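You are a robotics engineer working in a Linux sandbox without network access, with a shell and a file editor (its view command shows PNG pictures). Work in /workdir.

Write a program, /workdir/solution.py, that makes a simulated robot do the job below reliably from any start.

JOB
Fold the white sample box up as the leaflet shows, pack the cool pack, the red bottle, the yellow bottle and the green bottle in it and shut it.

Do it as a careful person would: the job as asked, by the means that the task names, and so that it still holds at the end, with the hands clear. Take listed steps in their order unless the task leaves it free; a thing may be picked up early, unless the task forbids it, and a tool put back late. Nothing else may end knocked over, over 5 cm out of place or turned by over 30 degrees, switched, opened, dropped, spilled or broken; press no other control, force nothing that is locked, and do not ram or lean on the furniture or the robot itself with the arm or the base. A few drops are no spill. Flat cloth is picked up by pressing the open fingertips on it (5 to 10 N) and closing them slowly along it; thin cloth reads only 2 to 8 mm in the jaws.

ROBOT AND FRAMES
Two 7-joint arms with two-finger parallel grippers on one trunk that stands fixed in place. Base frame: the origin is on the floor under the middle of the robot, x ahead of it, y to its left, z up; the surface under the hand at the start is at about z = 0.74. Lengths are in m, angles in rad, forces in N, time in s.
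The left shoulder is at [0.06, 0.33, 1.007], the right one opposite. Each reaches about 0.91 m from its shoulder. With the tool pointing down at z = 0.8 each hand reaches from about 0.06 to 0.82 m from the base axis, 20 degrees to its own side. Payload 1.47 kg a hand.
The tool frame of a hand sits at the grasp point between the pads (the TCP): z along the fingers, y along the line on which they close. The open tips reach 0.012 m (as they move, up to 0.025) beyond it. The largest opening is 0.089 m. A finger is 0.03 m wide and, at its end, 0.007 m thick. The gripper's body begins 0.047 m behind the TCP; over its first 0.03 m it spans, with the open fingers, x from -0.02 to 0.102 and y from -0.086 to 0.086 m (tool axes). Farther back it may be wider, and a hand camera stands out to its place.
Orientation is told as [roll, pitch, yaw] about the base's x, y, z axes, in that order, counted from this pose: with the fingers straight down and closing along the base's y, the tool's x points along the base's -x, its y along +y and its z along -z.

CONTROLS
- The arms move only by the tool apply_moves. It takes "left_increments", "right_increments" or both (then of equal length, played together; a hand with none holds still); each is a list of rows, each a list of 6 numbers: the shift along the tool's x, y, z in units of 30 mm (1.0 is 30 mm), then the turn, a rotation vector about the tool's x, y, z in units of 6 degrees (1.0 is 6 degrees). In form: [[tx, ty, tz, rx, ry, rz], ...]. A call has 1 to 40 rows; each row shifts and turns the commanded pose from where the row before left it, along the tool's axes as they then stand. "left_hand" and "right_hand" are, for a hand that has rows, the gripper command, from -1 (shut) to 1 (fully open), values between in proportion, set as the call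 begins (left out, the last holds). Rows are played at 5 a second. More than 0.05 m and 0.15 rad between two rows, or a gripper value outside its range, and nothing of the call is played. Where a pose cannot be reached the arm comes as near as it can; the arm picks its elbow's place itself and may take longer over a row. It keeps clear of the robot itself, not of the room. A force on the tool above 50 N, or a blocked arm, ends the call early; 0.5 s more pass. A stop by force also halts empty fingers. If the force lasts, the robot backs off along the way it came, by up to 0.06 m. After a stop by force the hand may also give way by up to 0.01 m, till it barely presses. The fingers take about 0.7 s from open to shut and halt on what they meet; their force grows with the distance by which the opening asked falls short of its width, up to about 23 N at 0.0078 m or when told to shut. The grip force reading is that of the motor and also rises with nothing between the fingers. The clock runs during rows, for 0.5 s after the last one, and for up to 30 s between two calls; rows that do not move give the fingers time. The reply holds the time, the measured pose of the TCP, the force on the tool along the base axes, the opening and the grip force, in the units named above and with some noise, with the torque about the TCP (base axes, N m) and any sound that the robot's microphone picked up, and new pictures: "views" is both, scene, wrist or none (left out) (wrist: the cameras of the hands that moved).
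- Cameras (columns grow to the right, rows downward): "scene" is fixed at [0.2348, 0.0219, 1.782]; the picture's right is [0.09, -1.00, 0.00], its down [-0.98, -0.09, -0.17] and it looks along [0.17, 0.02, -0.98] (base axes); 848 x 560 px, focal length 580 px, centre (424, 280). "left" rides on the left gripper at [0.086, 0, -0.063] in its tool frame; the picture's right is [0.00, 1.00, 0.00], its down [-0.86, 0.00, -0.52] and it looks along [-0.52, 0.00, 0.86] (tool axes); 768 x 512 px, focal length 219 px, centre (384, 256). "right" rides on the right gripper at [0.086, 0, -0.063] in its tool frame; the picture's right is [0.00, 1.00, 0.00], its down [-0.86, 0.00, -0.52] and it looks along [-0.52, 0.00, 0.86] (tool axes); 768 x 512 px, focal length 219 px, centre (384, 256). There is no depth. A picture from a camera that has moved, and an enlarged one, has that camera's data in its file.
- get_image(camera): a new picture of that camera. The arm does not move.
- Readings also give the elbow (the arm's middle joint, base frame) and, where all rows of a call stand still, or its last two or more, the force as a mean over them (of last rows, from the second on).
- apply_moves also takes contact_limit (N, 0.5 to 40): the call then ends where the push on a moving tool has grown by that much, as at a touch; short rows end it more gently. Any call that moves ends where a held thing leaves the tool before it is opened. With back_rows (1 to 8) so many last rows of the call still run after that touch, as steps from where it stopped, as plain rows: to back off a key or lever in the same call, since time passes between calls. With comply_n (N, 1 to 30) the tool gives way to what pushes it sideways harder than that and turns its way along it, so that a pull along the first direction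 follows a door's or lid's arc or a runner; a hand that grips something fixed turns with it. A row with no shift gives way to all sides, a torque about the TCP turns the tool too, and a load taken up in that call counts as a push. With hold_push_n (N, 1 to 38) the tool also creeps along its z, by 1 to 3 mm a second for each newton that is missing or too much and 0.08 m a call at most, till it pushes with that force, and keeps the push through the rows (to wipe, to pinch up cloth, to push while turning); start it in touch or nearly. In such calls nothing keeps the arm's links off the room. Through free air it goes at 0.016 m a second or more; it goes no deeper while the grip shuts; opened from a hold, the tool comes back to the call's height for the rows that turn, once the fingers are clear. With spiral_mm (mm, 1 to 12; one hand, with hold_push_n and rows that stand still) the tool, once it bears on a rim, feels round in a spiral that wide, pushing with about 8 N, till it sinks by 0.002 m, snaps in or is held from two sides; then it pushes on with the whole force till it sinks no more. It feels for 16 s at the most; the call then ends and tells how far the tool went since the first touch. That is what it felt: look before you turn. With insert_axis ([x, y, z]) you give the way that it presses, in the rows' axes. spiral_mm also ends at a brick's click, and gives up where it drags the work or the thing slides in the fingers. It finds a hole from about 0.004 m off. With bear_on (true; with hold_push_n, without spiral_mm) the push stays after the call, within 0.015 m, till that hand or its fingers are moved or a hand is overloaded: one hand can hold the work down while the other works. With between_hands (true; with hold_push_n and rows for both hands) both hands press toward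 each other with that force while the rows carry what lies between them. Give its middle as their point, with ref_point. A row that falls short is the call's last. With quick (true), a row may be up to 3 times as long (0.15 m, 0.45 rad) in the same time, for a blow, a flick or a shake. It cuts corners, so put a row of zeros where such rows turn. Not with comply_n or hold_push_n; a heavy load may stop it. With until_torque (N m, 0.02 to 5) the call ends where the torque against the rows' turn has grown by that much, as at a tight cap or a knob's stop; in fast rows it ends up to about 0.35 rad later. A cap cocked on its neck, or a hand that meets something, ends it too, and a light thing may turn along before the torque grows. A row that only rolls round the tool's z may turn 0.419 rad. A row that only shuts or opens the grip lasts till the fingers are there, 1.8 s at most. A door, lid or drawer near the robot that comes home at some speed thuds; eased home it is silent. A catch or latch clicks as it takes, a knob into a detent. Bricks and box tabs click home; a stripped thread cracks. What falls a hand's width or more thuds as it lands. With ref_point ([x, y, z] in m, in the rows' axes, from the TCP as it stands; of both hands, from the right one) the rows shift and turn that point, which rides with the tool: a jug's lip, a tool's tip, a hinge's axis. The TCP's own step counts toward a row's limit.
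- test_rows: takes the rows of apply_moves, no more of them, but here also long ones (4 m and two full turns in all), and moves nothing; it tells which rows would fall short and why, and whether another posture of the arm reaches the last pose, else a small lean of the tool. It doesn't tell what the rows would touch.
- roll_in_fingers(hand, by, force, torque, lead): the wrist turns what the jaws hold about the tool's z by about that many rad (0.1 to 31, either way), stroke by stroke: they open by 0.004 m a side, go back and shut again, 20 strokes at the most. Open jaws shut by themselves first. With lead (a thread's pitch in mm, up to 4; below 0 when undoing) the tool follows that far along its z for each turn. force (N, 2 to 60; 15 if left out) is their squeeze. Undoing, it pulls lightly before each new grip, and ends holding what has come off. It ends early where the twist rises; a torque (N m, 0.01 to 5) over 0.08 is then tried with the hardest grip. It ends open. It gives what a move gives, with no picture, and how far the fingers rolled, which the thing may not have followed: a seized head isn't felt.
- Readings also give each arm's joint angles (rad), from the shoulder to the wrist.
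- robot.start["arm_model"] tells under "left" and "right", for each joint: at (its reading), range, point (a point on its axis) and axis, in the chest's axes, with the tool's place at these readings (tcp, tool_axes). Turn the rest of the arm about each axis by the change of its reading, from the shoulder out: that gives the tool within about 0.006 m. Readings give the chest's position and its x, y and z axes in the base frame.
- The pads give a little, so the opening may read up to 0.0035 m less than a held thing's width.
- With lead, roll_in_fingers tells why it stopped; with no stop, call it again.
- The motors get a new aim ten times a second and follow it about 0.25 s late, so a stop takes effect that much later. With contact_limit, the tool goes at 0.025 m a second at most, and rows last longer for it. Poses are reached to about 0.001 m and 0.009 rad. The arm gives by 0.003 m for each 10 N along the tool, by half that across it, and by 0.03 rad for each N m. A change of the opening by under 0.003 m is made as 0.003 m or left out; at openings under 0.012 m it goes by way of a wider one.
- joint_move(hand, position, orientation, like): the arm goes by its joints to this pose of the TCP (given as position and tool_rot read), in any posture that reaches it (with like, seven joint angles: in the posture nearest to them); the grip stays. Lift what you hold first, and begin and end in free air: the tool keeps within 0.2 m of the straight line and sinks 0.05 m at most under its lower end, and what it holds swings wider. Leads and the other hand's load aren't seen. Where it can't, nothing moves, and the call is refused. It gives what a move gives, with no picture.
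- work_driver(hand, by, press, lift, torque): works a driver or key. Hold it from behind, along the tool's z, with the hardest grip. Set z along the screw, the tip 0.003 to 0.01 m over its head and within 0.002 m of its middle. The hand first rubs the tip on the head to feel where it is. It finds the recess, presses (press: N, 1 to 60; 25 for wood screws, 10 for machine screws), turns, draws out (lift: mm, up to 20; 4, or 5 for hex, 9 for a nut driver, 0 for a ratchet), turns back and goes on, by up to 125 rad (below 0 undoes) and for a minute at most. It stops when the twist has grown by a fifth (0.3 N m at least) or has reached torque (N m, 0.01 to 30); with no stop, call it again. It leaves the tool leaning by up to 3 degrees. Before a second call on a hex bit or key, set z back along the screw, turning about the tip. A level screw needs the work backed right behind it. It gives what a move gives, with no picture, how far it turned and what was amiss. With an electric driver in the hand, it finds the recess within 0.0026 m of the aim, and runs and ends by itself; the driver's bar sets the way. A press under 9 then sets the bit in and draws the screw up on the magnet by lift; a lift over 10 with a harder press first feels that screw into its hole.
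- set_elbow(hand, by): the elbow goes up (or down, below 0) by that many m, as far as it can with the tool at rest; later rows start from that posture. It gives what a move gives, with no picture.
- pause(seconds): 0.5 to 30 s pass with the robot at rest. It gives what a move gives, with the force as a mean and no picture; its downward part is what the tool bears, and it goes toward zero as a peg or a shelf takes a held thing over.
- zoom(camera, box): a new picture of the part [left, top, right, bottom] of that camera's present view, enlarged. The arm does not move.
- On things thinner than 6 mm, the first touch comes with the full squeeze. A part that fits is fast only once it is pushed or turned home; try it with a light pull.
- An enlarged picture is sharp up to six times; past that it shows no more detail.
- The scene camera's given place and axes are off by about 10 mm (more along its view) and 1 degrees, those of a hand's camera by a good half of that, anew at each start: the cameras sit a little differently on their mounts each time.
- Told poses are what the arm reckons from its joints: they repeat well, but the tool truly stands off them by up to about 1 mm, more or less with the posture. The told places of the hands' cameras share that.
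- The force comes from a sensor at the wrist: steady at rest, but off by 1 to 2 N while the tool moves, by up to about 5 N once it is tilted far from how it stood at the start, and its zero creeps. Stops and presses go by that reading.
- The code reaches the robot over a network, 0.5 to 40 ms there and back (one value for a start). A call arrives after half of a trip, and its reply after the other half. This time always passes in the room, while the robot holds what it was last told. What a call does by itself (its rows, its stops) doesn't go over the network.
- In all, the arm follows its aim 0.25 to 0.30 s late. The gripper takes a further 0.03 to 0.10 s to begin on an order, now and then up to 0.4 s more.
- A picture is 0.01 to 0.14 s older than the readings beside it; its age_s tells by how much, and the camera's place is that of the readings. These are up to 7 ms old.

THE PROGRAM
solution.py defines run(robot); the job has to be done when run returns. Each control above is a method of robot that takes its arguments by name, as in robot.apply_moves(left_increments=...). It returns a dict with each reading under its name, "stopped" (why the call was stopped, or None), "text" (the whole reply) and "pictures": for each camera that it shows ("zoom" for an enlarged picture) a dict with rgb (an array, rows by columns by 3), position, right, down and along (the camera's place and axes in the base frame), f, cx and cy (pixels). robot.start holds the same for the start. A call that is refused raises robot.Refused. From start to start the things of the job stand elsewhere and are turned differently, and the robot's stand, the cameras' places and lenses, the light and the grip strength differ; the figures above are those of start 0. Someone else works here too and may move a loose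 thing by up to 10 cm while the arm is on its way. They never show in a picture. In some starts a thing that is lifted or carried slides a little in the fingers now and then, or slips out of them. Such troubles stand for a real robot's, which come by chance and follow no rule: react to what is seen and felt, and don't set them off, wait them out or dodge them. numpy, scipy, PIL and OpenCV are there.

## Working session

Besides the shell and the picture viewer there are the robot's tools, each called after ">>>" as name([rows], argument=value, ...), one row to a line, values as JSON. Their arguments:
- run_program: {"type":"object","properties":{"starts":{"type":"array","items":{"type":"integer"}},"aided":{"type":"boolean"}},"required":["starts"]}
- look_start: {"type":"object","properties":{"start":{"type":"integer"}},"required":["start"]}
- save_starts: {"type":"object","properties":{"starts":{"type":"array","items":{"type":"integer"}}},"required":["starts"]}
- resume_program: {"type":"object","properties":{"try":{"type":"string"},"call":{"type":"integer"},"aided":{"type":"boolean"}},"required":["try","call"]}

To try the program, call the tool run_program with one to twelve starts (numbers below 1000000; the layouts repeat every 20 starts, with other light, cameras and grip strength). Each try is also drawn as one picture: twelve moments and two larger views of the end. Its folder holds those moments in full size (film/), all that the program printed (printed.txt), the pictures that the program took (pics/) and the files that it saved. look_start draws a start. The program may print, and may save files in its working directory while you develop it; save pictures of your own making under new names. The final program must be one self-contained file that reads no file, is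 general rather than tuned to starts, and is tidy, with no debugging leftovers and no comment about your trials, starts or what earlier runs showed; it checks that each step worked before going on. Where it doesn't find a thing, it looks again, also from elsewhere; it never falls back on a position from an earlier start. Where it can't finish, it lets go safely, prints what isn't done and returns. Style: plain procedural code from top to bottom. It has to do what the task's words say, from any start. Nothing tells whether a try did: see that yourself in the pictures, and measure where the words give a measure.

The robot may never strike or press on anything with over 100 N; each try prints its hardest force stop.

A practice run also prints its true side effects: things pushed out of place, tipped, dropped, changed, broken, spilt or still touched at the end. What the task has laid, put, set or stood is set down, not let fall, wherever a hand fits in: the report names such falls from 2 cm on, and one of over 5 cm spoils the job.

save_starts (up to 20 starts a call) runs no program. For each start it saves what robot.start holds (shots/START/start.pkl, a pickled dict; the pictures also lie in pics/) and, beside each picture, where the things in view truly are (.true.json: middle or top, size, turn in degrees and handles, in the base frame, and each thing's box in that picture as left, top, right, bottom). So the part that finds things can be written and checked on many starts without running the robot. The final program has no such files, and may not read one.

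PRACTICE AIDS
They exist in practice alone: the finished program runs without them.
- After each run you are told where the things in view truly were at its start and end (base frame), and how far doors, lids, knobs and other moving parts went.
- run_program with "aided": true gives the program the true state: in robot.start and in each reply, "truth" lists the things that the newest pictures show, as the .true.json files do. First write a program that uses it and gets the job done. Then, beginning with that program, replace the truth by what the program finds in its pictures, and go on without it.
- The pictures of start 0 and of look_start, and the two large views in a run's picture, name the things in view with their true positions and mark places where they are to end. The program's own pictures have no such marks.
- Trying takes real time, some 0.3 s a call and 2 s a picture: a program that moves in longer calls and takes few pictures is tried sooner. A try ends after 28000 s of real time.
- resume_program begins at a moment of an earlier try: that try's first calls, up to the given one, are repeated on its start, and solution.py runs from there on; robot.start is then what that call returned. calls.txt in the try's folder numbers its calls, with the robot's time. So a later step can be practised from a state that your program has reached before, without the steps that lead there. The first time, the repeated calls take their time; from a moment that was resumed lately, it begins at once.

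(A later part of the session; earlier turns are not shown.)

>>> run_program(starts=[7], aided=true)

```text
start 7: the program ran to its end; ended at 2 s after 8 calls; force stops 0; side effects: none; picture: runs/002_start7/film.png
truly, at the start (base frame, m): white sample box middle [0.482, 0.34, 0.741], turned -24.0 degrees; cool pack middle [0.41, -0.183, 0.758], turned -127.0 degrees; white sample box inside top [0.483, 0.342, 0.743], turned -24.0 degrees; red bottle middle [0.43, -0.056, 0.763], turned -127.0 degrees; yellow bottle middle [0.478, -0.092, 0.763], turned -127.0 degrees; green bottle middle [0.526, -0.128, 0.763], turned -127.0 degrees; white sample board middle [0.446, -0.135, 0.744], turned -127.0 degrees; white sample box wall top middle [0.436, 0.235, 0.741], turned to -0.0 degrees (shut 90.0, open 0.0); white sample box inner wall middle [0.426, 0.212, 0.741], turned to 0.0 degrees (shut 90.0, open 0.0); white sample box front wall middle [0.446, 0.257, 0.741], turned to -0.0 degrees (shut 90.0, open 0.0); white sample box left front ear middle [0.337, 0.303, 0.741], turned to -0.0 degrees (shut 90.0, open 0.0); white sample box left side middle [0.374, 0.388, 0.741], turned to 0.0 degrees (shut 90.0, open 0.0); white sample box right front ear middle [0.553, 0.208, 0.741], turned to -0.0 degrees (shut 90.0, open 0.0); white sample box right side middle [0.59, 0.292, 0.741], turned to 0.0 degrees (shut 90.0, open 0.0); white sample box back wall middle [0.519, 0.423, 0.741], turned to -0.0 degrees (shut 90.0, open 0.0); white sample box left back ear middle [0.411, 0.471, 0.741], turned to 0.0 degrees (shut 90.0, open 0.0)
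truly, at the end (base frame, m): white sample box middle [0.482, 0.34, 0.741], turned -24.0 degrees; cool pack middle [0.41, -0.183, 0.758], turned -127.0 degrees; white sample box inside top [0.483, 0.342, 0.743], turned -24.0 degrees; red bottle middle [0.43, -0.056, 0.763], turned -127.0 degrees; yellow bottle middle [0.478, -0.092, 0.763], turned -127.0 degrees; green bottle middle [0.526, -0.128, 0.763], turned -127.0 degrees; white sample board middle [0.446, -0.135, 0.744], turned -127.0 degrees; white sample box wall top middle [0.436, 0.235, 0.741], turned to -0.0 degrees (shut 90.0, open 0.0); white sample box inner wall middle [0.426, 0.212, 0.741], turned to 0.0 degrees (shut 90.0, open 0.0); white sample box front wall middle [0.446, 0.257, 0.741], turned to -0.0 degrees (shut 90.0, open 0.0); white sample box left front ear middle [0.337, 0.303, 0.741], turned to -0.0 degrees (shut 90.0, open 0.0); white sample box left side middle [0.374, 0.388, 0.741], turned to 0.0 degrees (shut 90.0, open 0.0); white sample box right front ear middle [0.553, 0.208, 0.741], turned to -0.0 degrees (shut 90.0, open 0.0); white sample box right side middle [0.59, 0.292, 0.741], turned to 0.0 degrees (shut 90.0, open 0.0); white sample box back wall middle [0.519, 0.423, 0.741], turned to -0.0 degrees (shut 90.0, open 0.0); white sample box left back ear middle [0.411, 0.471, 0.741], turned to 0.0 degrees (shut 90.0, open 0.0)
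truly, parts that move: white sample box wall top turns from 90 (shut) to 0 (open) degrees: -0 at the start, -0 to -0 on the way, -0 at the end; white sample box inner wall turns from 90 (shut) to 0 (open) degrees: 0 at the start, 0 to 0 on the way, 0 at the end; white sample box front wall turns from 90 (shut) to 0 (open) degrees: -0 at the start, -0 to -0 on the way, -0 at the end; white sample box left front ear turns from 90 (shut) to 0 (open) degrees: -0 at the start, -0 to -0 on the way, -0 at the end; white sample box left side turns from 90 (shut) to 0 (open) degrees: 0 at the start, 0 to 0 on the way, 0 at the end; white sample box right front ear turns from 90 (shut) to 0 (open) degrees: -0 at the start, -0 to -0 on the way, -0 at the end; white sample box right side turns from 90 (shut) to 0 (open) degrees: 0 at the start, 0 to 0 on the way, 0 at the end; white sample box back wall turns from 90 (shut) to 0 (open) degrees: -0 at the start, -0 to -0 on the way, -0 at the end
], 'size': [0.083, 0.03, 0.03], 'yaw': -127.0, 'tilt': 0, 'foot_top_z': [0.748, 0.778]}
{'name': 'green bottle', 'centre': [0.526, -0.128, 0.763], 'size': [0.083, 0.03, 0.03], 'yaw': -127.0, 'tilt': 0, 'foot_top_z': [0.748, 0.778]}
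{'name': 'white sample board', 'centre': [0.446, -0.135, 0.744], 'size': [0.22, 0.17, 0.008], 'yaw': -127.0, 'tilt': 0, 'foot_top_z': [0.74, 0.748]}
{'name': 'white sample box wall top', 'centre': [0.436, 0.235, 0.741], 'moves': 'turns', 'axis': [-0.91, 0.41, 0.0], 'pivot': [0.437, 0.238, 0.741], 'now': -0.0, 'shut_open': [90.0, 0.0]}
{'name': 'white sample box inner wall', 'centre': [0.426, 0.212, 0.741], 'handles': [[0.42, 0.2, 0.741]], 'moves': 'turns', 'axis': [-0.91, 0.41, 0.0], 'pivot': [0.434, 0.232, 0.741], 'now': 0.0, 'shut_open': [90.0, 0.0]}
{'name': 'white sample box front wall', 'centre': [0.446, 0.257, 0.741], 'moves': 'turns', 'axis': [-0.91, 0.41, 0.0], 'pivot': [0.454, 0.277, 0.741], 'now': -0.0, 'shut_open': [90.0, 0.0]}
{'name': 'white sample box left front ear', 'centre': [0.337, 0.303, 0.741], 'handles': [[0.337, 0.281, 0.741]], 'moves': 'turns', 'axis': [-0.91, 0.41, 0.0], 'pivot': [0.347, 0.328, 0.741], 'now': -0.0, 'shut_open': [90.0, 0.0]}
{'name': 'white sample box left side', 'centre': [0.374, 0.388, 0.741], 'moves': 'turns', 'axis': [0.41, 0.91, 0.0], 'pivot': [0.394, 0.379, 0.741], 'now': 0.0, 'shut_open': [90.0, 0.0]}
{'name': 'white sample box right front ear', 'centre': [0.553, 0.208, 0.741], 'handles': [[0.54, 0.19, 0.741]], 'moves': 'turns', 'axis': [-0.91, 0.41, 0.0], 'pivot': [0.564, 0.232, 0.741], 'now': -0.0, 'shut_open': [90.0, 0.0]}
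{'name': 'white sample box right side', 'centre': [0.59, 0.292, 0.741], 'moves': 'turns', 'axis': [-0.41, -0.91, 0.0], 'pivot': [0.571, 0.301, 0.741], 'now': 0.0, 'shut_open': [90.0, 0.0]}
{'name': 'white sample box back wall', 'centre': [0.519, 0.423, 0.741], 'moves': 'turns', 'axis': [0.91, -0.41, 0.0], 'pivot': [0.51, 0.404, 0.741], 'now': -0.0, 'shut_open': [90.0, 0.0]}
{'name': 'white sample box left back ear', 'centre': [0.411, 0.471, 0.741], 'handles': [[0.426, 0.484, 0.741]], 'moves': 'turns', 'axis': [0.91, -0.41, 0.0], 'pivot': [0.4, 0.449, 0.741], 'now': 0.0, 'shut_open': [90.0, 0.0]}
(560, 848, 3) 1074.7 169.6 304.0
(560, 848, 3) 2893.4 -420.3 775.4
(560, 848, 3) 2893.4 -937.2 689.2
(560, 848, 3) 2893.4 -334.2 430.8
(560, 848, 3) 2893.4 -851.1 301.5
(560, 848, 3) 2893.4 -204.9 129.2
(560, 848, 3) 2893.4 -808.0 -43.1
(560, 848, 3) 2109.6 703.5 311.4
```

```bash
cd /workdir; ls runs/002_start7 runs/002_start7/*
```

```text
runs/002_start7/calls.txt
runs/002_start7/film.png
runs/002_start7/printed.txt
runs/002_start7/solution.py
runs/002_start7/z0.png
runs/002_start7/z1.png
runs/002_start7/z2.png
runs/002_start7/z3.png
runs/002_start7/z4.png
runs/002_start7/z5.png
runs/002_start7/z6.png
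runs/002_start7/z7.png

runs/002_start7:
calls.txt
film
film.png
pics
printed.txt
solution.py
z0.png
z1.png
z2.png
z3.png
z4.png
z5.png
z6.png
z7.png

runs/002_start7/film:
00_0s.png
01_0s.png
02_0s.png
03_0s.png
04_0s.png
05_0s.png
06_2s.png
07_2s.png
08_2s.png
09_2s.png
10_2s.png
11_2s.png

runs/002_start7/pics:
000_left.json
000_left.png
000_right.json
000_right.png
000_scene.json
000_scene.png
001_zoom.json
001_zoom.png
002_zoom.json
002_zoom.png
003_zoom.json
003_zoom.png
004_zoom.json
004_zoom.png
005_zoom.json
005_zoom.png
006_zoom.json
006_zoom.png
007_zoom.json
007_zoom.png
008_zoom.json
008_zoom.png
```

View /workdir/runs/002_start7/z0.png

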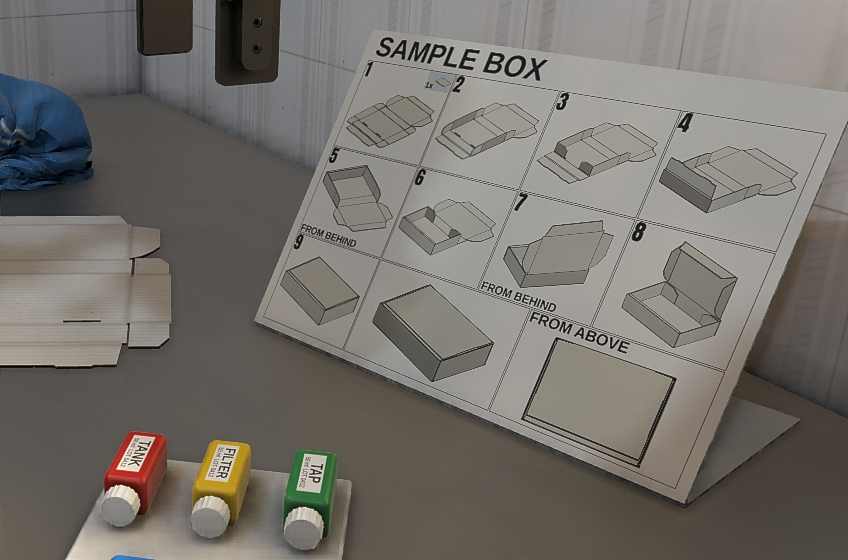

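```bash
cd /workdir; cat > solution.py <<'E'
import numpy as np
from PIL import Image

def run(robot):
    s=848/(1074.7/ (2893.4/ (848/170.0)))
    # panel centres in first zoom
    C=[(392,115),(487,125),(598,148),(728,175),(355,195),(447,222),(560,252),(680,290),(320,287),(435,330),(600,400)]
    f0=robot.start["pictures"]["scene"]["f"]
    k=1074.7/f0
    for i,(u,v) in enumerate(C):
        x=424+(u-169.6)/k; y=280+(v-304)/k
        w=48
        r = robot.zoom(camera="scene", box=[x-w,y-w*0.66,x+w,y+w*0.66])
        p = r["pictures"]["zoom"]
        Image.fromarray(p["rgb"]).save(f"z{i}.png")
E
```

```text
(no output)
```

>>> run_program(starts=[7])

```text
start 7: the program ran to its end; ended at 3 s after 11 calls; force stops 0; side effects: none; picture: runs/003_start7/film.png
truly, at the start (base frame, m): white sample box middle [0.482, 0.34, 0.741], turned -24.0 degrees; cool pack middle [0.41, -0.183, 0.758], turned -127.0 degrees; white sample box inside top [0.483, 0.342, 0.743], turned -24.0 degrees; red bottle middle [0.43, -0.056, 0.763], turned -127.0 degrees; yellow bottle middle [0.478, -0.092, 0.763], turned -127.0 degrees; green bottle middle [0.526, -0.128, 0.763], turned -127.0 degrees; white sample board middle [0.446, -0.135, 0.744], turned -127.0 degrees; white sample box wall top middle [0.436, 0.235, 0.741], turned to -0.0 degrees (shut 90.0, open 0.0); white sample box inner wall middle [0.426, 0.212, 0.741], turned to 0.0 degrees (shut 90.0, open 0.0); white sample box front wall middle [0.446, 0.257, 0.741], turned to -0.0 degrees (shut 90.0, open 0.0); white sample box left front ear middle [0.337, 0.303, 0.741], turned to -0.0 degrees (shut 90.0, open 0.0); white sample box left side middle [0.374, 0.388, 0.741], turned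 to 0.0 degrees (shut 90.0, open 0.0); white sample box right front ear middle [0.553, 0.208, 0.741], turned to -0.0 degrees (shut 90.0, open 0.0); white sample box right side middle [0.59, 0.292, 0.741], turned to 0.0 degrees (shut 90.0, open 0.0); white sample box back wall middle [0.519, 0.423, 0.741], turned to -0.0 degrees (shut 90.0, open 0.0); white sample box left back ear middle [0.411, 0.471, 0.741], turned to 0.0 degrees (shut 90.0, open 0.0)
truly, at the end (base frame, m): white sample box middle [0.482, 0.34, 0.741], turned -24.0 degrees; cool pack middle [0.41, -0.183, 0.758], turned -127.0 degrees; white sample box inside top [0.483, 0.342, 0.743], turned -24.0 degrees; red bottle middle [0.43, -0.056, 0.763], turned -127.0 degrees; yellow bottle middle [0.478, -0.092, 0.763], turned -127.0 degrees; green bottle middle [0.526, -0.128, 0.763], turned -127.0 degrees; white sample board middle [0.446, -0.135, 0.744], turned -127.0 degrees; white sample box wall top middle [0.436, 0.235, 0.741], turned to -0.0 degrees (shut 90.0, open 0.0); white sample box inner wall middle [0.426, 0.212, 0.741], turned to 0.0 degrees (shut 90.0, open 0.0); white sample box front wall middle [0.446, 0.257, 0.741], turned to -0.0 degrees (shut 90.0, open 0.0); white sample box left front ear middle [0.337, 0.303, 0.741], turned to -0.0 degrees (shut 90.0, open 0.0); white sample box left side middle [0.374, 0.388, 0.741], turned to 0.0 degrees (shut 90.0, open 0.0); white sample box right front ear middle [0.553, 0.208, 0.741], turned to -0.0 degrees (shut 90.0, open 0.0); white sample box right side middle [0.59, 0.292, 0.741], turned to 0.0 degrees (shut 90.0, open 0.0); white sample box back wall middle [0.519, 0.423, 0.741], turned to -0.0 degrees (shut 90.0, open 0.0);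 white sample box left back ear middle [0.411, 0.471, 0.741], turned to 0.0 degrees (shut 90.0, open 0.0)
truly, parts that move: white sample box wall top turns from 90 (shut) to 0 (open) degrees: -0 at the start, -0 to -0 on the way, -0 at the end; white sample box inner wall turns from 90 (shut) to 0 (open) degrees: 0 at the start, 0 to 0 on the way, 0 at the end; white sample box front wall turns from 90 (shut) to 0 (open) degrees: -0 at the start, -0 to -0 on the way, -0 at the end; white sample box left front ear turns from 90 (shut) to 0 (open) degrees: -0 at the start, -0 to -0 on the way, -0 at the end; white sample box left side turns from 90 (shut) to 0 (open) degrees: 0 at the start, 0 to 0 on the way, 0 at the end; white sample box right front ear turns from 90 (shut) to 0 (open) degrees: -0 at the start, -0 to -0 on the way, -0 at the end; white sample box right side turns from 90 (shut) to 0 (open) degrees: 0 at the start, 0 to 0 on the way, 0 at the end; white sample box back wall turns from 90 (shut) to 0 (open) degrees: -0 at the start, -0 to -0 on the way, -0 at the end
```

```bash
cd /workdir; python3 -c "
from PIL import Image
W=Image.new('RGB',(600*3,396*4))
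for i in range(11):
    im=Image.open(f'runs/003_start7/z{i}.png').resize((600,396))
    W.paste(im,((i%3)*600,(i//3)*396))
W.save('/tmp/m.png')
"
```

```text
(no output)
```

View /tmp/m.png

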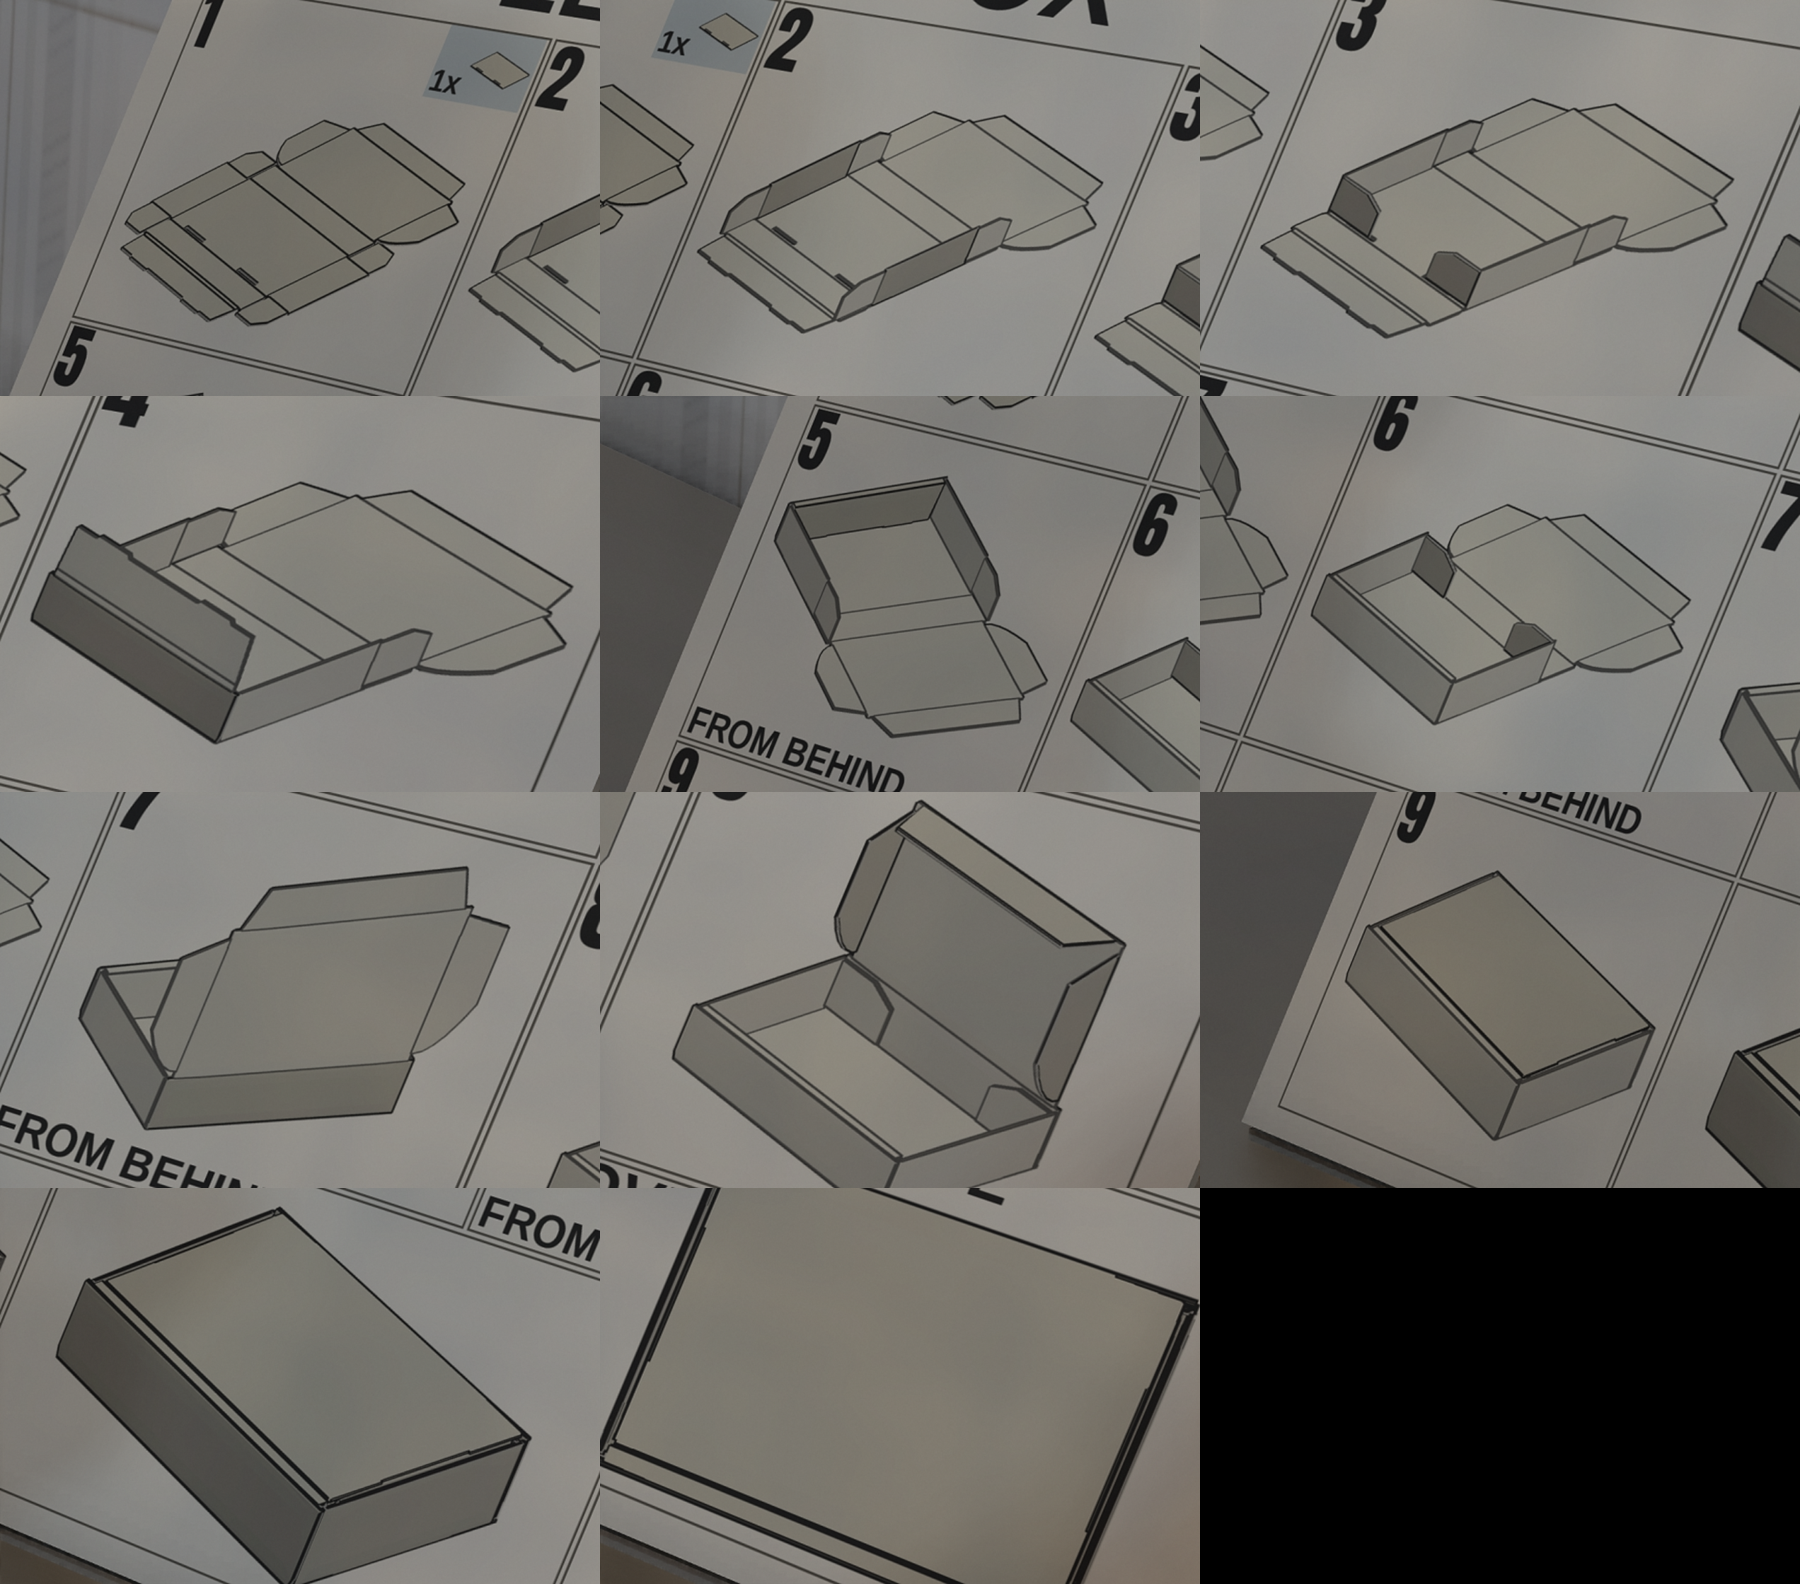

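```bash
cd /workdir; pip list 2>/dev/null | head -60; which gcc g++ cc clang; python3 -c "
import json,pickle,numpy as np
from collections import defaultdict
D=defaultdict(lambda:defaultdict(list))
for i in range(20):
    T={}
    for c in ['scene','left','right']:
        for t in json.load(open(f'shots/{i}/pics/000_{c}.true.json'))['things']: T[t['name']]=t
    b=T['white sample box']
    c=np.array(b['centre']); a=np.radians(b['yaw'])
    R=np.array([[np.cos(a),-np.sin(a),0],[np.sin(a),np.cos(a),0],[0,0,1]])
    for n,t in T.items():
        if 'pivot' in t:
            D[n]['c'].append(R.T@(np.array(t['centre'])-c)); D[n]['p'].append(R.T@(np.array(t['pivot'])-c)); D[n]['a'].append(R.T@np.array(t['axis']))
            if 'handles' in t: D[n]['h'].append(R.T@(np.array(t['handles'][0])-c))
            D[n]['so']=[t['shut_open']]
        if n=='box leaflet': print(i,t)
        if 'inside' in n: D[n]['c'].append(R.T@(np.array(t['top'])-c))
np.set_printoptions(precision=1,suppress=True)
for n,d in D.items():
    print(n,len(d['c']),{k:(np.mean(v,0)*(1000 if k in 'cph' else 1)) for k,v in d.items() if len(v)})
"
```

```text
9 {'name': 'box leaflet', 'centre': [0.785, -0.03, 0.873], 'size': [0.42, 0.193, 0.265], 'yaw': -89.0, 'tilt': 0, 'foot_top_z': [0.74, 1.005], 'box': [265, 307, 520, 464]}
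10 {'name': 'box leaflet', 'centre': [0.817, -0.087, 0.873], 'size': [0.42, 0.193, 0.265], 'yaw': -84.0, 'tilt': 0, 'foot_top_z': [0.74, 1.005], 'box': [284, 271, 656, 505]}
16 {'name': 'box leaflet', 'centre': [0.864, -0.092, 0.873], 'size': [0.42, 0.193, 0.265], 'yaw': -90.0, 'tilt': 0, 'foot_top_z': [0.74, 1.005], 'box': [379, 283, 696, 486]}
18 {'name': 'box leaflet', 'centre': [0.78, 0.051, 0.873], 'size': [0.42, 0.193, 0.265], 'yaw': -103.0, 'tilt': 0, 'foot_top_z': [0.74, 1.005], 'box': [285, 289, 541, 468]}
white sample box inside 20 {'c': array([-0. ,  1.8,  2. ])}
white sample box back wall 19 {'c': array([-0. , 90.8,  0. ]), 'p': array([-0.1, 69.2,  0. ]), 'a': array([ 1., -0.,  0.]), 'so': array([90.,  0.])}
white sample box right front ear 13 {'c': array([118.1, -92.7,   0. ]), 'p': array([118.9, -65.8,   0. ]), 'a': array([-1., -0.,  0.]), 'h': array([ 113.6, -113.7,    0. ]), 'so': array([90.,  0.])}
white sample box left side 15 {'c': array([-118.3,    0.1,    0. ]), 'p': array([-96.7,   0. ,   0. ]), 'a': array([0., 1., 0.]), 'so': array([90.,  0.])}
white sample box right side 16 {'c': array([118.,  -0.,   0.]), 'p': array([96.4,  0.1,  0. ]), 'a': array([ 0., -1.,  0.]), 'so': array([90.,  0.])}
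white sample box left back ear 15 {'c': array([-117.9,   89.9,    0. ]), 'p': array([-118.8,   65.7,    0. ]), 'a': array([ 1., -0.,  0.]), 'h': array([-109.4,  108.2,    0. ]), 'so': array([90.,  0.])}
white sample box right back ear 10 {'c': array([117.9,  90.1,   0. ]), 'p': array([118.8,  65.9,   0. ]), 'a': array([1., 0., 0.]), 'h': array([113.6, 108.4,   0. ]), 'so': array([90.,  0.])}
white sample box front wall 18 {'c': array([ -0. , -90.7,   0. ]), 'p': array([ -0. , -69.2,   0. ]), 'a': array([-1., -0.,  0.]), 'so': array([90.,  0.])}
white sample box lid 12 {'c': array([  0.1, 176.2,   0. ]), 'p': array([  0.1, 112. ,   0. ]), 'a': array([1., 0., 0.]), 'so': array([90.,  0.])}
white sample box wall top 16 {'c': array([  -0. , -115.7,    0. ]), 'p': array([  -0.1, -112.2,    0. ]), 'a': array([-1.,  0.,  0.]), 'so': array([90.,  0.])}
white sample box inner wall 12 {'c': array([   0.1, -140.1,    0. ]), 'p': array([   0. , -118.9,    0. ]), 'a': array([-1.,  0.,  0.]), 'h': array([  -0.1, -153.3,    0. ]), 'so': array([90.,  0.])}
white sample box left front ear 11 {'c': array([-118. ,  -92.9,    0. ]), 'p': array([-118.8,  -65.7,    0. ]), 'a': array([-1.,  0.,  0.]), 'h': array([-109.3, -113.7,    0. ]), 'so': array([90.,  0.])}
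white sample box left lid wing 8 {'c': array([-107.6,  179.1,    0. ]), 'p': array([-91.7, 176.5,   0. ]), 'a': array([0., 1., 0.]), 'h': array([-118.7,  188.9,    0. ]), 'so': array([90.,  0.])}
white sample box lid flap 4 {'c': array([  0.2, 257.4,   0. ]), 'p': array([  0.3, 240.3,   0. ]), 'a': array([1., 0., 0.]), 'h': array([  0.5, 267.4,   0. ]), 'so': array([90.,  0.])}
white sample box right lid wing 6 {'c': array([107.9, 179. ,   0. ]), 'p': array([ 92. , 176.6,   0. ]), 'a': array([ 0., -1.,  0.]), 'h': array([119.1, 188.8,   0. ]), 'so': array([90.,  0.])}which: no gcc in (/usr/local/sbin:/usr/local/bin:/usr/sbin:/usr/bin:/sbin:/bin)
which: no g++ in (/usr/local/sbin:/usr/local/bin:/usr/sbin:/usr/bin:/sbin:/bin)
which: no cc in (/usr/local/sbin:/usr/local/bin:/usr/sbin:/usr/bin:/sbin:/bin)
which: no clang in (/usr/local/sbin:/usr/local/bin:/usr/sbin:/usr/bin:/sbin:/bin)
```

```bash
mkdir -p /workdir/dev; cd /workdir; cat > dev/base.py <<'E'
import numpy as np, pickle
from PIL import Image
from scipy.spatial.transform import Rotation as Rot
np.set_printoptions(precision=4, suppress=True, linewidth=170)
R0 = np.diag([-1.0, 1.0, -1.0])
def rx(d): return Rot.from_euler('x', d, degrees=True).as_matrix()
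def ry(d): return Rot.from_euler('y', d, degrees=True).as_matrix()
def rz(d): return Rot.from_euler('z', d, degrees=True).as_matrix()
class S: pass
G = S()
def meas(h, r=None):
    r = r or G.last
    return np.array(r[h+'_position']), Rot.from_euler('xyz', r[h+'_tool_rot']).as_matrix() @ R0
def init(robot):
    G.robot = robot; G.last = robot.start; G.cmd = {h: meas(h) for h in ('left', 'right')}; G.T = {}; G.n = 0
    upd(robot.start)
def upd(r):
    for t in r.get('truth', []) or []:
        G.T[t['name'].replace('white sample ', '')] = t
def seg(a, b, n):
    rv = Rot.from_matrix(a[1].T @ b[1]).as_rotvec()
    return [(a[0] + (b[0]-a[0])*k/n, a[1] @ Rot.from_rotvec(rv*k/n).as_matrix()) for k in range(1, n+1)]
def need(a, b, step, turn):
    return max(1, int(np.ceil(np.linalg.norm(b[0]-a[0])/step-1e-9)), int(np.ceil(Rot.from_matrix(a[1].T @ b[1]).magnitude()/turn-1e-9)))
def rows(a, path):
    out = []
    for b in path:
        out.append(list(a[1].T @ (b[0]-a[0])/0.03) + list(np.degrees(Rot.from_matrix(a[1].T @ b[1]).as_rotvec())/6))
        a = b
    return [[float(v) for v in r] for r in out]
def go(left=None, right=None, step=0.03, turn=0.12, lg=None, rg=None, hold=0, **kw):
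    W = {h: ([w] if isinstance(w, tuple) else list(w)) for h, w in (('left', left), ('right', right)) if w is not None}
    for h, g in (('left', lg), ('right', rg)):
        if g is not None and h not in W: W[h] = [G.cmd[h]]
    m = max(len(w) for w in W.values())
    P = {h: [] for h in W}; cur = {h: G.cmd[h] for h in W}
    for i in range(m):
        tg = {h: W[h][min(i, len(W[h])-1)] for h in W}
        n = max(need(cur[h], tg[h], step, turn) for h in W)
        for h in W: P[h] += seg(cur[h], tg[h], n); cur[h] = tg[h]
    for h in W: P[h] += [cur[h]]*hold
    N = len(next(iter(P.values())))
    for s in range(0, N, 40):
        a = dict(kw)
        if s+40 < N: a.pop('views', None)
        for h in W: a[h+'_increments'] = rows(G.cmd[h], P[h][s:s+40])
        if lg is not None: a['left_hand'] = lg
        if rg is not None: a['right_hand'] = rg
        r = G.robot.apply_moves(**a); G.last = r; upd(r); G.n += 1
        for h in W: G.cmd[h] = P[h][s:s+40][-1]
        if r['stopped']:
            print('STOP', r['stopped'])
            for h in W: G.cmd[h] = meas(h)
            break
    for h in W:
        e = np.linalg.norm(meas(h)[0]-G.cmd[h][0])
        if e > 0.004: print('short', h, round(e, 4), r['text'][:300])
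    return r
def pic(cam, name=None):
    r = G.robot.get_image(camera=cam); upd(r)
    p = r['pictures'][cam]
    if name: keep(p, name)
    return p
def keep(p, name):
    Image.fromarray(p['rgb']).save(name+'.png'); pickle.dump({k: v for k, v in p.items() if k != 'rgb'}, open(name+'.pkl', 'wb'))
def zoom(cam, box, name=None):
    r = G.robot.zoom(camera=cam, box=[float(v) for v in box]); upd(r)
    p = r['pictures']['zoom']
    if name: keep(p, name)
    return p
def proj(p, X):
    d = np.asarray(X) - p['position']
    z = d @ p['along']
    return np.stack([p['cx'] + p['f']*(d @ p['right'])/z, p['cy'] + p['f']*(d @ p['down'])/z], -1)
def angles():
    return {k[4:]: t['now'] for k, t in G.T.items() if 'now' in t}
E
cat > dev/mk.sh <<'E'
#!/bin/bash
cd /workdir; cat "$@" > solution.py
E
chmod +x dev/mk.sh
cat > dev/e1.py <<'E'
def run(robot):
    init(robot)
    b = G.T['box']; c = np.array(b['centre']); Rb = rz(b['yaw'])
    R = ry(31.2) @ R0
    cam = c + Rb @ [0, 0.055, 0] + [0, 0, 0.30]
    p = cam - R @ [0.086, 0, -0.063]
    r = go(left=(p, R), views='wrist')
    print(r['text'])
    P = r['pictures']['left']; keep(P, 'top')
    for i, (x, y) in enumerate([(-.07,-.1),(.07,-.1),(-.08,.05),(.08,.05),(-.07,.2),(.07,.2)]):
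        u = proj(P, c + Rb @ [x, y, 0.002])
        zoom('left', [u[0]-120, u[1]-80, u[0]+120, u[1]+80], f'z{i}')
    print(G.T['box'])
    # look at the right gripper from the left camera
    go(left=(np.array([0.40, 0.10, 1.0]), rz(-90) @ ry(-58.8) @ R0), right=(np.array([0.40, -0.15, 0.97]), R0))
    P = pic('left', 'g0')
    u = proj(P, [0.40, -0.15, 1.03])
    zoom('left', [u[0]-150, u[1]-100, u[0]+150, u[1]+100], 'g1')
    r = go(rg=-1, hold=5); print(r['text'])
    zoom('left', [u[0]-150, u[1]-100, u[0]+150, u[1]+100], 'g2')
    r = go(right=(np.array([0.40, -0.15, 0.97]), rz(90) @ R0)); print(r['text'])
    zoom('left', [u[0]-150, u[1]-100, u[0]+150, u[1]+100], 'g3')
    r = go(rg=0, hold=5); print(r['right_finger_gap'])
    zoom('left', [u[0]-150, u[1]-100, u[0]+150, u[1]+100], 'g4')
    r = go(rg=1, hold=5)
    zoom('left', [u[0]-150, u[1]-100, u[0]+150, u[1]+100], 'g5')
E
dev/mk.sh dev/base.py dev/e1.py
```

```text
(no output)
```

>>> run_program(starts=[6], aided=true)

```text
start 6: the program ran to its end; ended at 18 s after 18 calls; force stops 0; side effects: none; picture: runs/004_start6/film.png
truly, at the start (base frame, m): white sample box middle [0.473, 0.152, 0.741], turned -4.0 degrees; cool pack middle [0.52, -0.296, 0.758], turned -68.0 degrees; white sample box inside top [0.473, 0.154, 0.743], turned -4.0 degrees; red bottle middle [0.421, -0.214, 0.763], turned -68.0 degrees; yellow bottle middle [0.477, -0.191, 0.763], turned -68.0 degrees; green bottle middle [0.532, -0.168, 0.763], turned -68.0 degrees; white sample board middle [0.497, -0.24, 0.744], turned -68.0 degrees; white sample box front wall middle [0.466, 0.061, 0.741], turned to -0.0 degrees (shut 90.0, open 0.0); white sample box left side middle [0.355, 0.16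, 0.741], turned to 0.0 degrees (shut 90.0, open 0.0); white sample box wall top middle [0.465, 0.037, 0.741], turned to -0.0 degrees (shut 90.0, open 0.0); white sample box back wall middle [0.479, 0.243, 0.741], turned to -0.0 degrees (shut 90.0, open 0.0); white sample box left front ear middle [0.349, 0.067, 0.741], turned to -0.0 degrees (shut 90.0, open 0.0); white sample box inner wall middle [0.463, 0.012, 0.741], turned to 0.0 degrees (shut 90.0, open 0.0); white sample box left back ear middle [0.361, 0.25, 0.741], turned to 0.0 degrees (shut 90.0, open 0.0); white sample box right side middle [0.591, 0.144, 0.741], turned to 0.0 degrees (shut 90.0, open 0.0); white sample box right front ear middle [0.584, 0.051, 0.741], turned to -0.0 degrees (shut 90.0, open 0.0)
truly, at the end (base frame, m): white sample box middle [0.473, 0.152, 0.741], turned -4.0 degrees; cool pack middle [0.52, -0.296, 0.758], turned -68.0 degrees; white sample box inside top [0.473, 0.154, 0.743], turned -4.0 degrees; red bottle middle [0.421, -0.214, 0.763], turned -68.0 degrees; yellow bottle middle [0.477, -0.191, 0.763], turned -68.0 degrees; green bottle middle [0.532, -0.168, 0.763], turned -68.0 degrees; white sample box front wall middle [0.466, 0.061, 0.741], turned to -0.0 degrees (shut 90.0, open 0.0); white sample box left side middle [0.355, 0.16, 0.741], turned to 0.0 degrees (shut 90.0, open 0.0); white sample board middle [0.497, -0.24, 0.744], turned -68.0 degrees; white sample box wall top middle [0.465, 0.037, 0.741], turned to -0.0 degrees (shut 90.0, open 0.0); white sample box left front ear middle [0.349, 0.067, 0.741], turned to -0.0 degrees (shut 90.0, open 0.0); white sample box inner wall middle [0.463, 0.012, 0.741], turned to 0.0 degrees (shut 90.0, open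 0.0); white sample box back wall middle [0.479, 0.243, 0.741], turned to -0.0 degrees (shut 90.0, open 0.0); white sample box left back ear middle [0.361, 0.25, 0.741], turned to 0.0 degrees (shut 90.0, open 0.0); white sample box right side middle [0.591, 0.144, 0.741], turned to 0.0 degrees (shut 90.0, open 0.0); white sample box right front ear middle [0.584, 0.051, 0.741], turned to -0.0 degrees (shut 90.0, open 0.0)
truly, parts that move: white sample box front wall turns from 90 (shut) to 0 (open) degrees: -0 at the start, -0 to -0 on the way, -0 at the end; white sample box left side turns from 90 (shut) to 0 (open) degrees: 0 at the start, 0 to 0 on the way, 0 at the end; white sample box wall top turns from 90 (shut) to 0 (open) degrees: -0 at the start, -0 to -0 on the way, -0 at the end; white sample box back wall turns from 90 (shut) to 0 (open) degrees: -0 at the start, -0 to -0 on the way, -0 at the end; white sample box left front ear turns from 90 (shut) to 0 (open) degrees: -0 at the start, -0 to -0 on the way, -0 at the end; white sample box inner wall turns from 90 (shut) to 0 (open) degrees: 0 at the start, 0 to 0 on the way, 0 at the end; white sample box left back ear turns from 90 (shut) to 0 (open) degrees: 0 at the start, 0 to 0 on the way, 0 at the end; white sample box right side turns from 90 (shut) to 0 (open) degrees: 0 at the start, 0 to 0 on the way, 0 at the end
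t_force: [-0.1, -0.1, -0.2]
left_mean force: [-0.12, -0.07, -0.26]
left_moment: [-0.01, -0.01, 0.01]
left_finger_gap: 0.0888
left_grasp_force: 0.0
left_joint angles: [-1.101, 2.051, 2.112, 2.402, -1.311, 1.562, -3.056]
left_elbow: [0.2231, 0.5518, 0.8959]
right_position: [0.405, -0.1765, 0.9799]
right_tool_rot: [0.0, 0.0, 0.002]
right_force: [-0.1, -0.1, 0.0]
right_mean force: [0.01, 0.04, 0.0]
right_moment: [0.02, -0.03, 0.0]
right_finger_gap: 0.0
right_grasp_force: 22.5
right_joint angles: [-0.942, -0.831, 1.061, 2.272, 0.712, 1.41, 2.941]
right_elbow: [-0.0198, -0.1419, 1.2239]
right joints allow a turn about the tool's z of: [0.524, -6.283]
chest position: [0.0001, 0.0001, 1.0069]
chest axes: [[1.0, 0.0, 0.0], [0.0, 1.0, 0.0], [0.0, 0.0, 1.0]]
short right 0.0285 time: 13.6
left_position: [0.426, 0.1233, 0.9884]
left_tool_rot: [-0.298, -0.693, -1.067]
left_force: [-0.1, -0.1, -0.3]
left_moment: [-0.02, -0.02, 0.01]
left_finger_gap: 0.0888
left_grasp_force: 0.1
left_joint angles: [-1.101, 2.053, 2.112, 2.402, -1.311, 1.562, -3.056]
left_elbow: [0.2231, 0.5521
time: 13.6
left_position: [0.426, 0.1233, 0.9884]
left_tool_rot: [-0.298, -0.693, -1.067]
left_force: [-0.1, -0.1, -0.3]
left_moment: [-0.02, -0.02, 0.01]
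left_finger_gap: 0.0888
left_grasp_force: 0.1
left_joint angles: [-1.101, 2.053, 2.112, 2.402, -1.311, 1.562, -3.056]
left_elbow: [0.2231, 0.5521, 0.895]
right_position: [0.4056, -0.1762, 0.9797]
right_tool_rot: [0.003, 0.0, 1.569]
right_force: [0.4, 0.2, -0.2]
right_moment: [-0.02, 0.06, 0.0]
right_finger_gap: 0.0
right_grasp_force: 22.8
right_joint angles: [-0.63, -0.538, 0.899, 2.3, 0.438, 1.232, 1.609]
right_elbow: [-0.0138, -0.2249, 1.2749]
right joints allow a turn about the tool's z of: [2.094, -5.061]
chest position: [0.0001, 0.0001, 1.0069]
chest axes: [[1.0, 0.0, 0.0], [0.0, 1.0, 0.0], [0.0, 0.0, 1.0]]
short right 0.0287 time: 16.0
left_position: [0.426, 0.1233, 0.9884]
left_tool_rot: [-0.297, -0.693, -1.067]
left_force: [-0.1, -0.1, -0.3]
left_mean force: [-0.15, -0.07, -0.23]
left_moment: [-0.02, -0.01, 0.0]
left_finger_gap: 0.0888
left_grasp_force: 0.0
left_joint angles: [-1.101, 2.051, 2.112, 2.402, -1.311, 1.56
0.0448
short right 0.0287 time: 18.4
left_position: [0.426, 0.1233, 0.9884]
left_tool_rot: [-0.297, -0.693, -1.067]
left_force: [-0.1, 0.0, -0.2]
left_mean force: [-0.12, -0.09, -0.25]
left_moment: [-0.02, -0.01, 0.0]
left_finger_gap: 0.0888
left_grasp_force: 0.1
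left_joint angles: [-1.101, 2.051, 2.112, 2.402, -1.311, 1.562
```

```bash
cd /workdir; head -60 runs/004_start6/printed.txt | cut -c1-400; cat > dev/mont.py <<'E'
import sys
from PIL import Image
cols=int(sys.argv[1]); w=int(sys.argv[2]); fs=sys.argv[3:]
ims=[Image.open(f).convert('RGB') for f in fs]
h=int(w*ims[0].height/ims[0].width)
W=Image.new('RGB',(cols*w,h*((len(fs)+cols-1)//cols)))
for i,im in enumerate(ims): W.paste(im.resize((w,h),Image.LANCZOS),((i%cols)*w,(i//cols)*h))
W.save('/tmp/m.png')
E
cd runs/004_start6; python3 ../../dev/mont.py 2 768 top.png z0.png z3.png z5.png g1.png g2.png
```

```text
time: 1.9
left_position: [0.518, 0.2068, 0.9427]
left_tool_rot: [0.001, 0.546, 0.002]
left_force: [0.2, 0.4, 0.0]
left_moment: [-0.05, 0.04, 0.03]
left_finger_gap: 0.0888
left_grasp_force: 0.1
left_joint angles: [0.485, 0.524, -0.375, 1.426, 0.243, 1.773, -3.054]
left_elbow: [0.2359, 0.2591, 1.2361]
right_position: [0.4336, -0.3115, 1.0275]
right_tool_rot: [0.0, 0.0, 0.002]
right_force: [0.0, 0.2, 0.1]
right_moment: [-0.03, -0.01, 0.0]
right_finger_gap: 0.0888
right_grasp_force: 0.1
right_joint angles: [-1.129, -0.667, 0.906, 2.189, 0.515, 1.426, 2.716]
right_elbow: [0.0309, -0.1713, 1.2571]
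left joints allow a turn about the tool's z of: [0.0, -6.283]
chest position: [0.0002, 0.0002, 1.0069]
chest axes: [[1.0, 0.0, 0.0], [0.0, 1.0, 0.0], [0.0, 0.0, 1.0]]
{'name': 'white sample box', 'centre': [0.473, 0.152, 0.741], 'size': [0.193, 0.138, 0.003], 'yaw': -4.0, 'tilt': 0, 'foot_top_z': [0.74, 0.743]}
short left 0.0367 time: 7.2
left_position: [0.4261, 0.123, 0.9884]
left_tool_rot: [-0.297, -0.695, -1.066]
left_force: [-0.1, -0.1, -0.2]
left_moment: [-0.01, -0.01, 0.0]
left_finger_gap: 0.0888
left_grasp_force: 0.1
left_joint angles: [-1.1, 2.054, 2.114, 2.402, -1.312, 1.562, -3.056]
left_elbow: [0.2229, 0.552, 0.8
short right 0.0284 time: 7.2
left_position: [0.4261, 0.123, 0.9884]
left_tool_rot: [-0.297, -0.695, -1.066]
left_force: [-0.1, -0.1, -0.2]
left_moment: [-0.01, -0.01, 0.0]
left_finger_gap: 0.0888
left_grasp_force: 0.1
left_joint angles: [-1.1, 2.054, 2.114, 2.402, -1.312, 1.562, -3.056]
left_elbow: [0.2229, 0.552, 0.8
short right 0.0287 time: 10.0
left_position: [0.426, 0.1233, 0.9884]
left_tool_rot: [-0.297, -0.693, -1.066]
left_force: [-0.1, -0.1, -0.2]
left_mean force: [-0.12, -0.07, -0.26]
left_moment: [-0.01, -0.01, 0.01]
left_finger_gap: 0.0888
left_grasp_force: 0.0
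left_joint angles: [-1.101, 2.051, 2.112, 2.402, -1.311, 1.5
time: 10.0
left_position: [0.426, 0.1233, 0.9884]
left_tool_rot: [-0.297, -0.693, -1.066]
left_force: [-0.1, -0.1, -0.2]
left_mean force: [-0.12, -0.07, -0.26]
left_moment: [-0.01, -0.01, 0.01]
left_finger_gap: 0.0888
left_grasp_force: 0.0
left_joint angles: [-1.101, 2.051, 2.112, 2.402, -1.311, 1.562, -3.056]
left_elbow: [0.2231, 0.5518, 0.8959]
right_position: [0.405, -0.1765, 0.9799]
right_tool_rot: [0.0, 0.0, 0.002]
```

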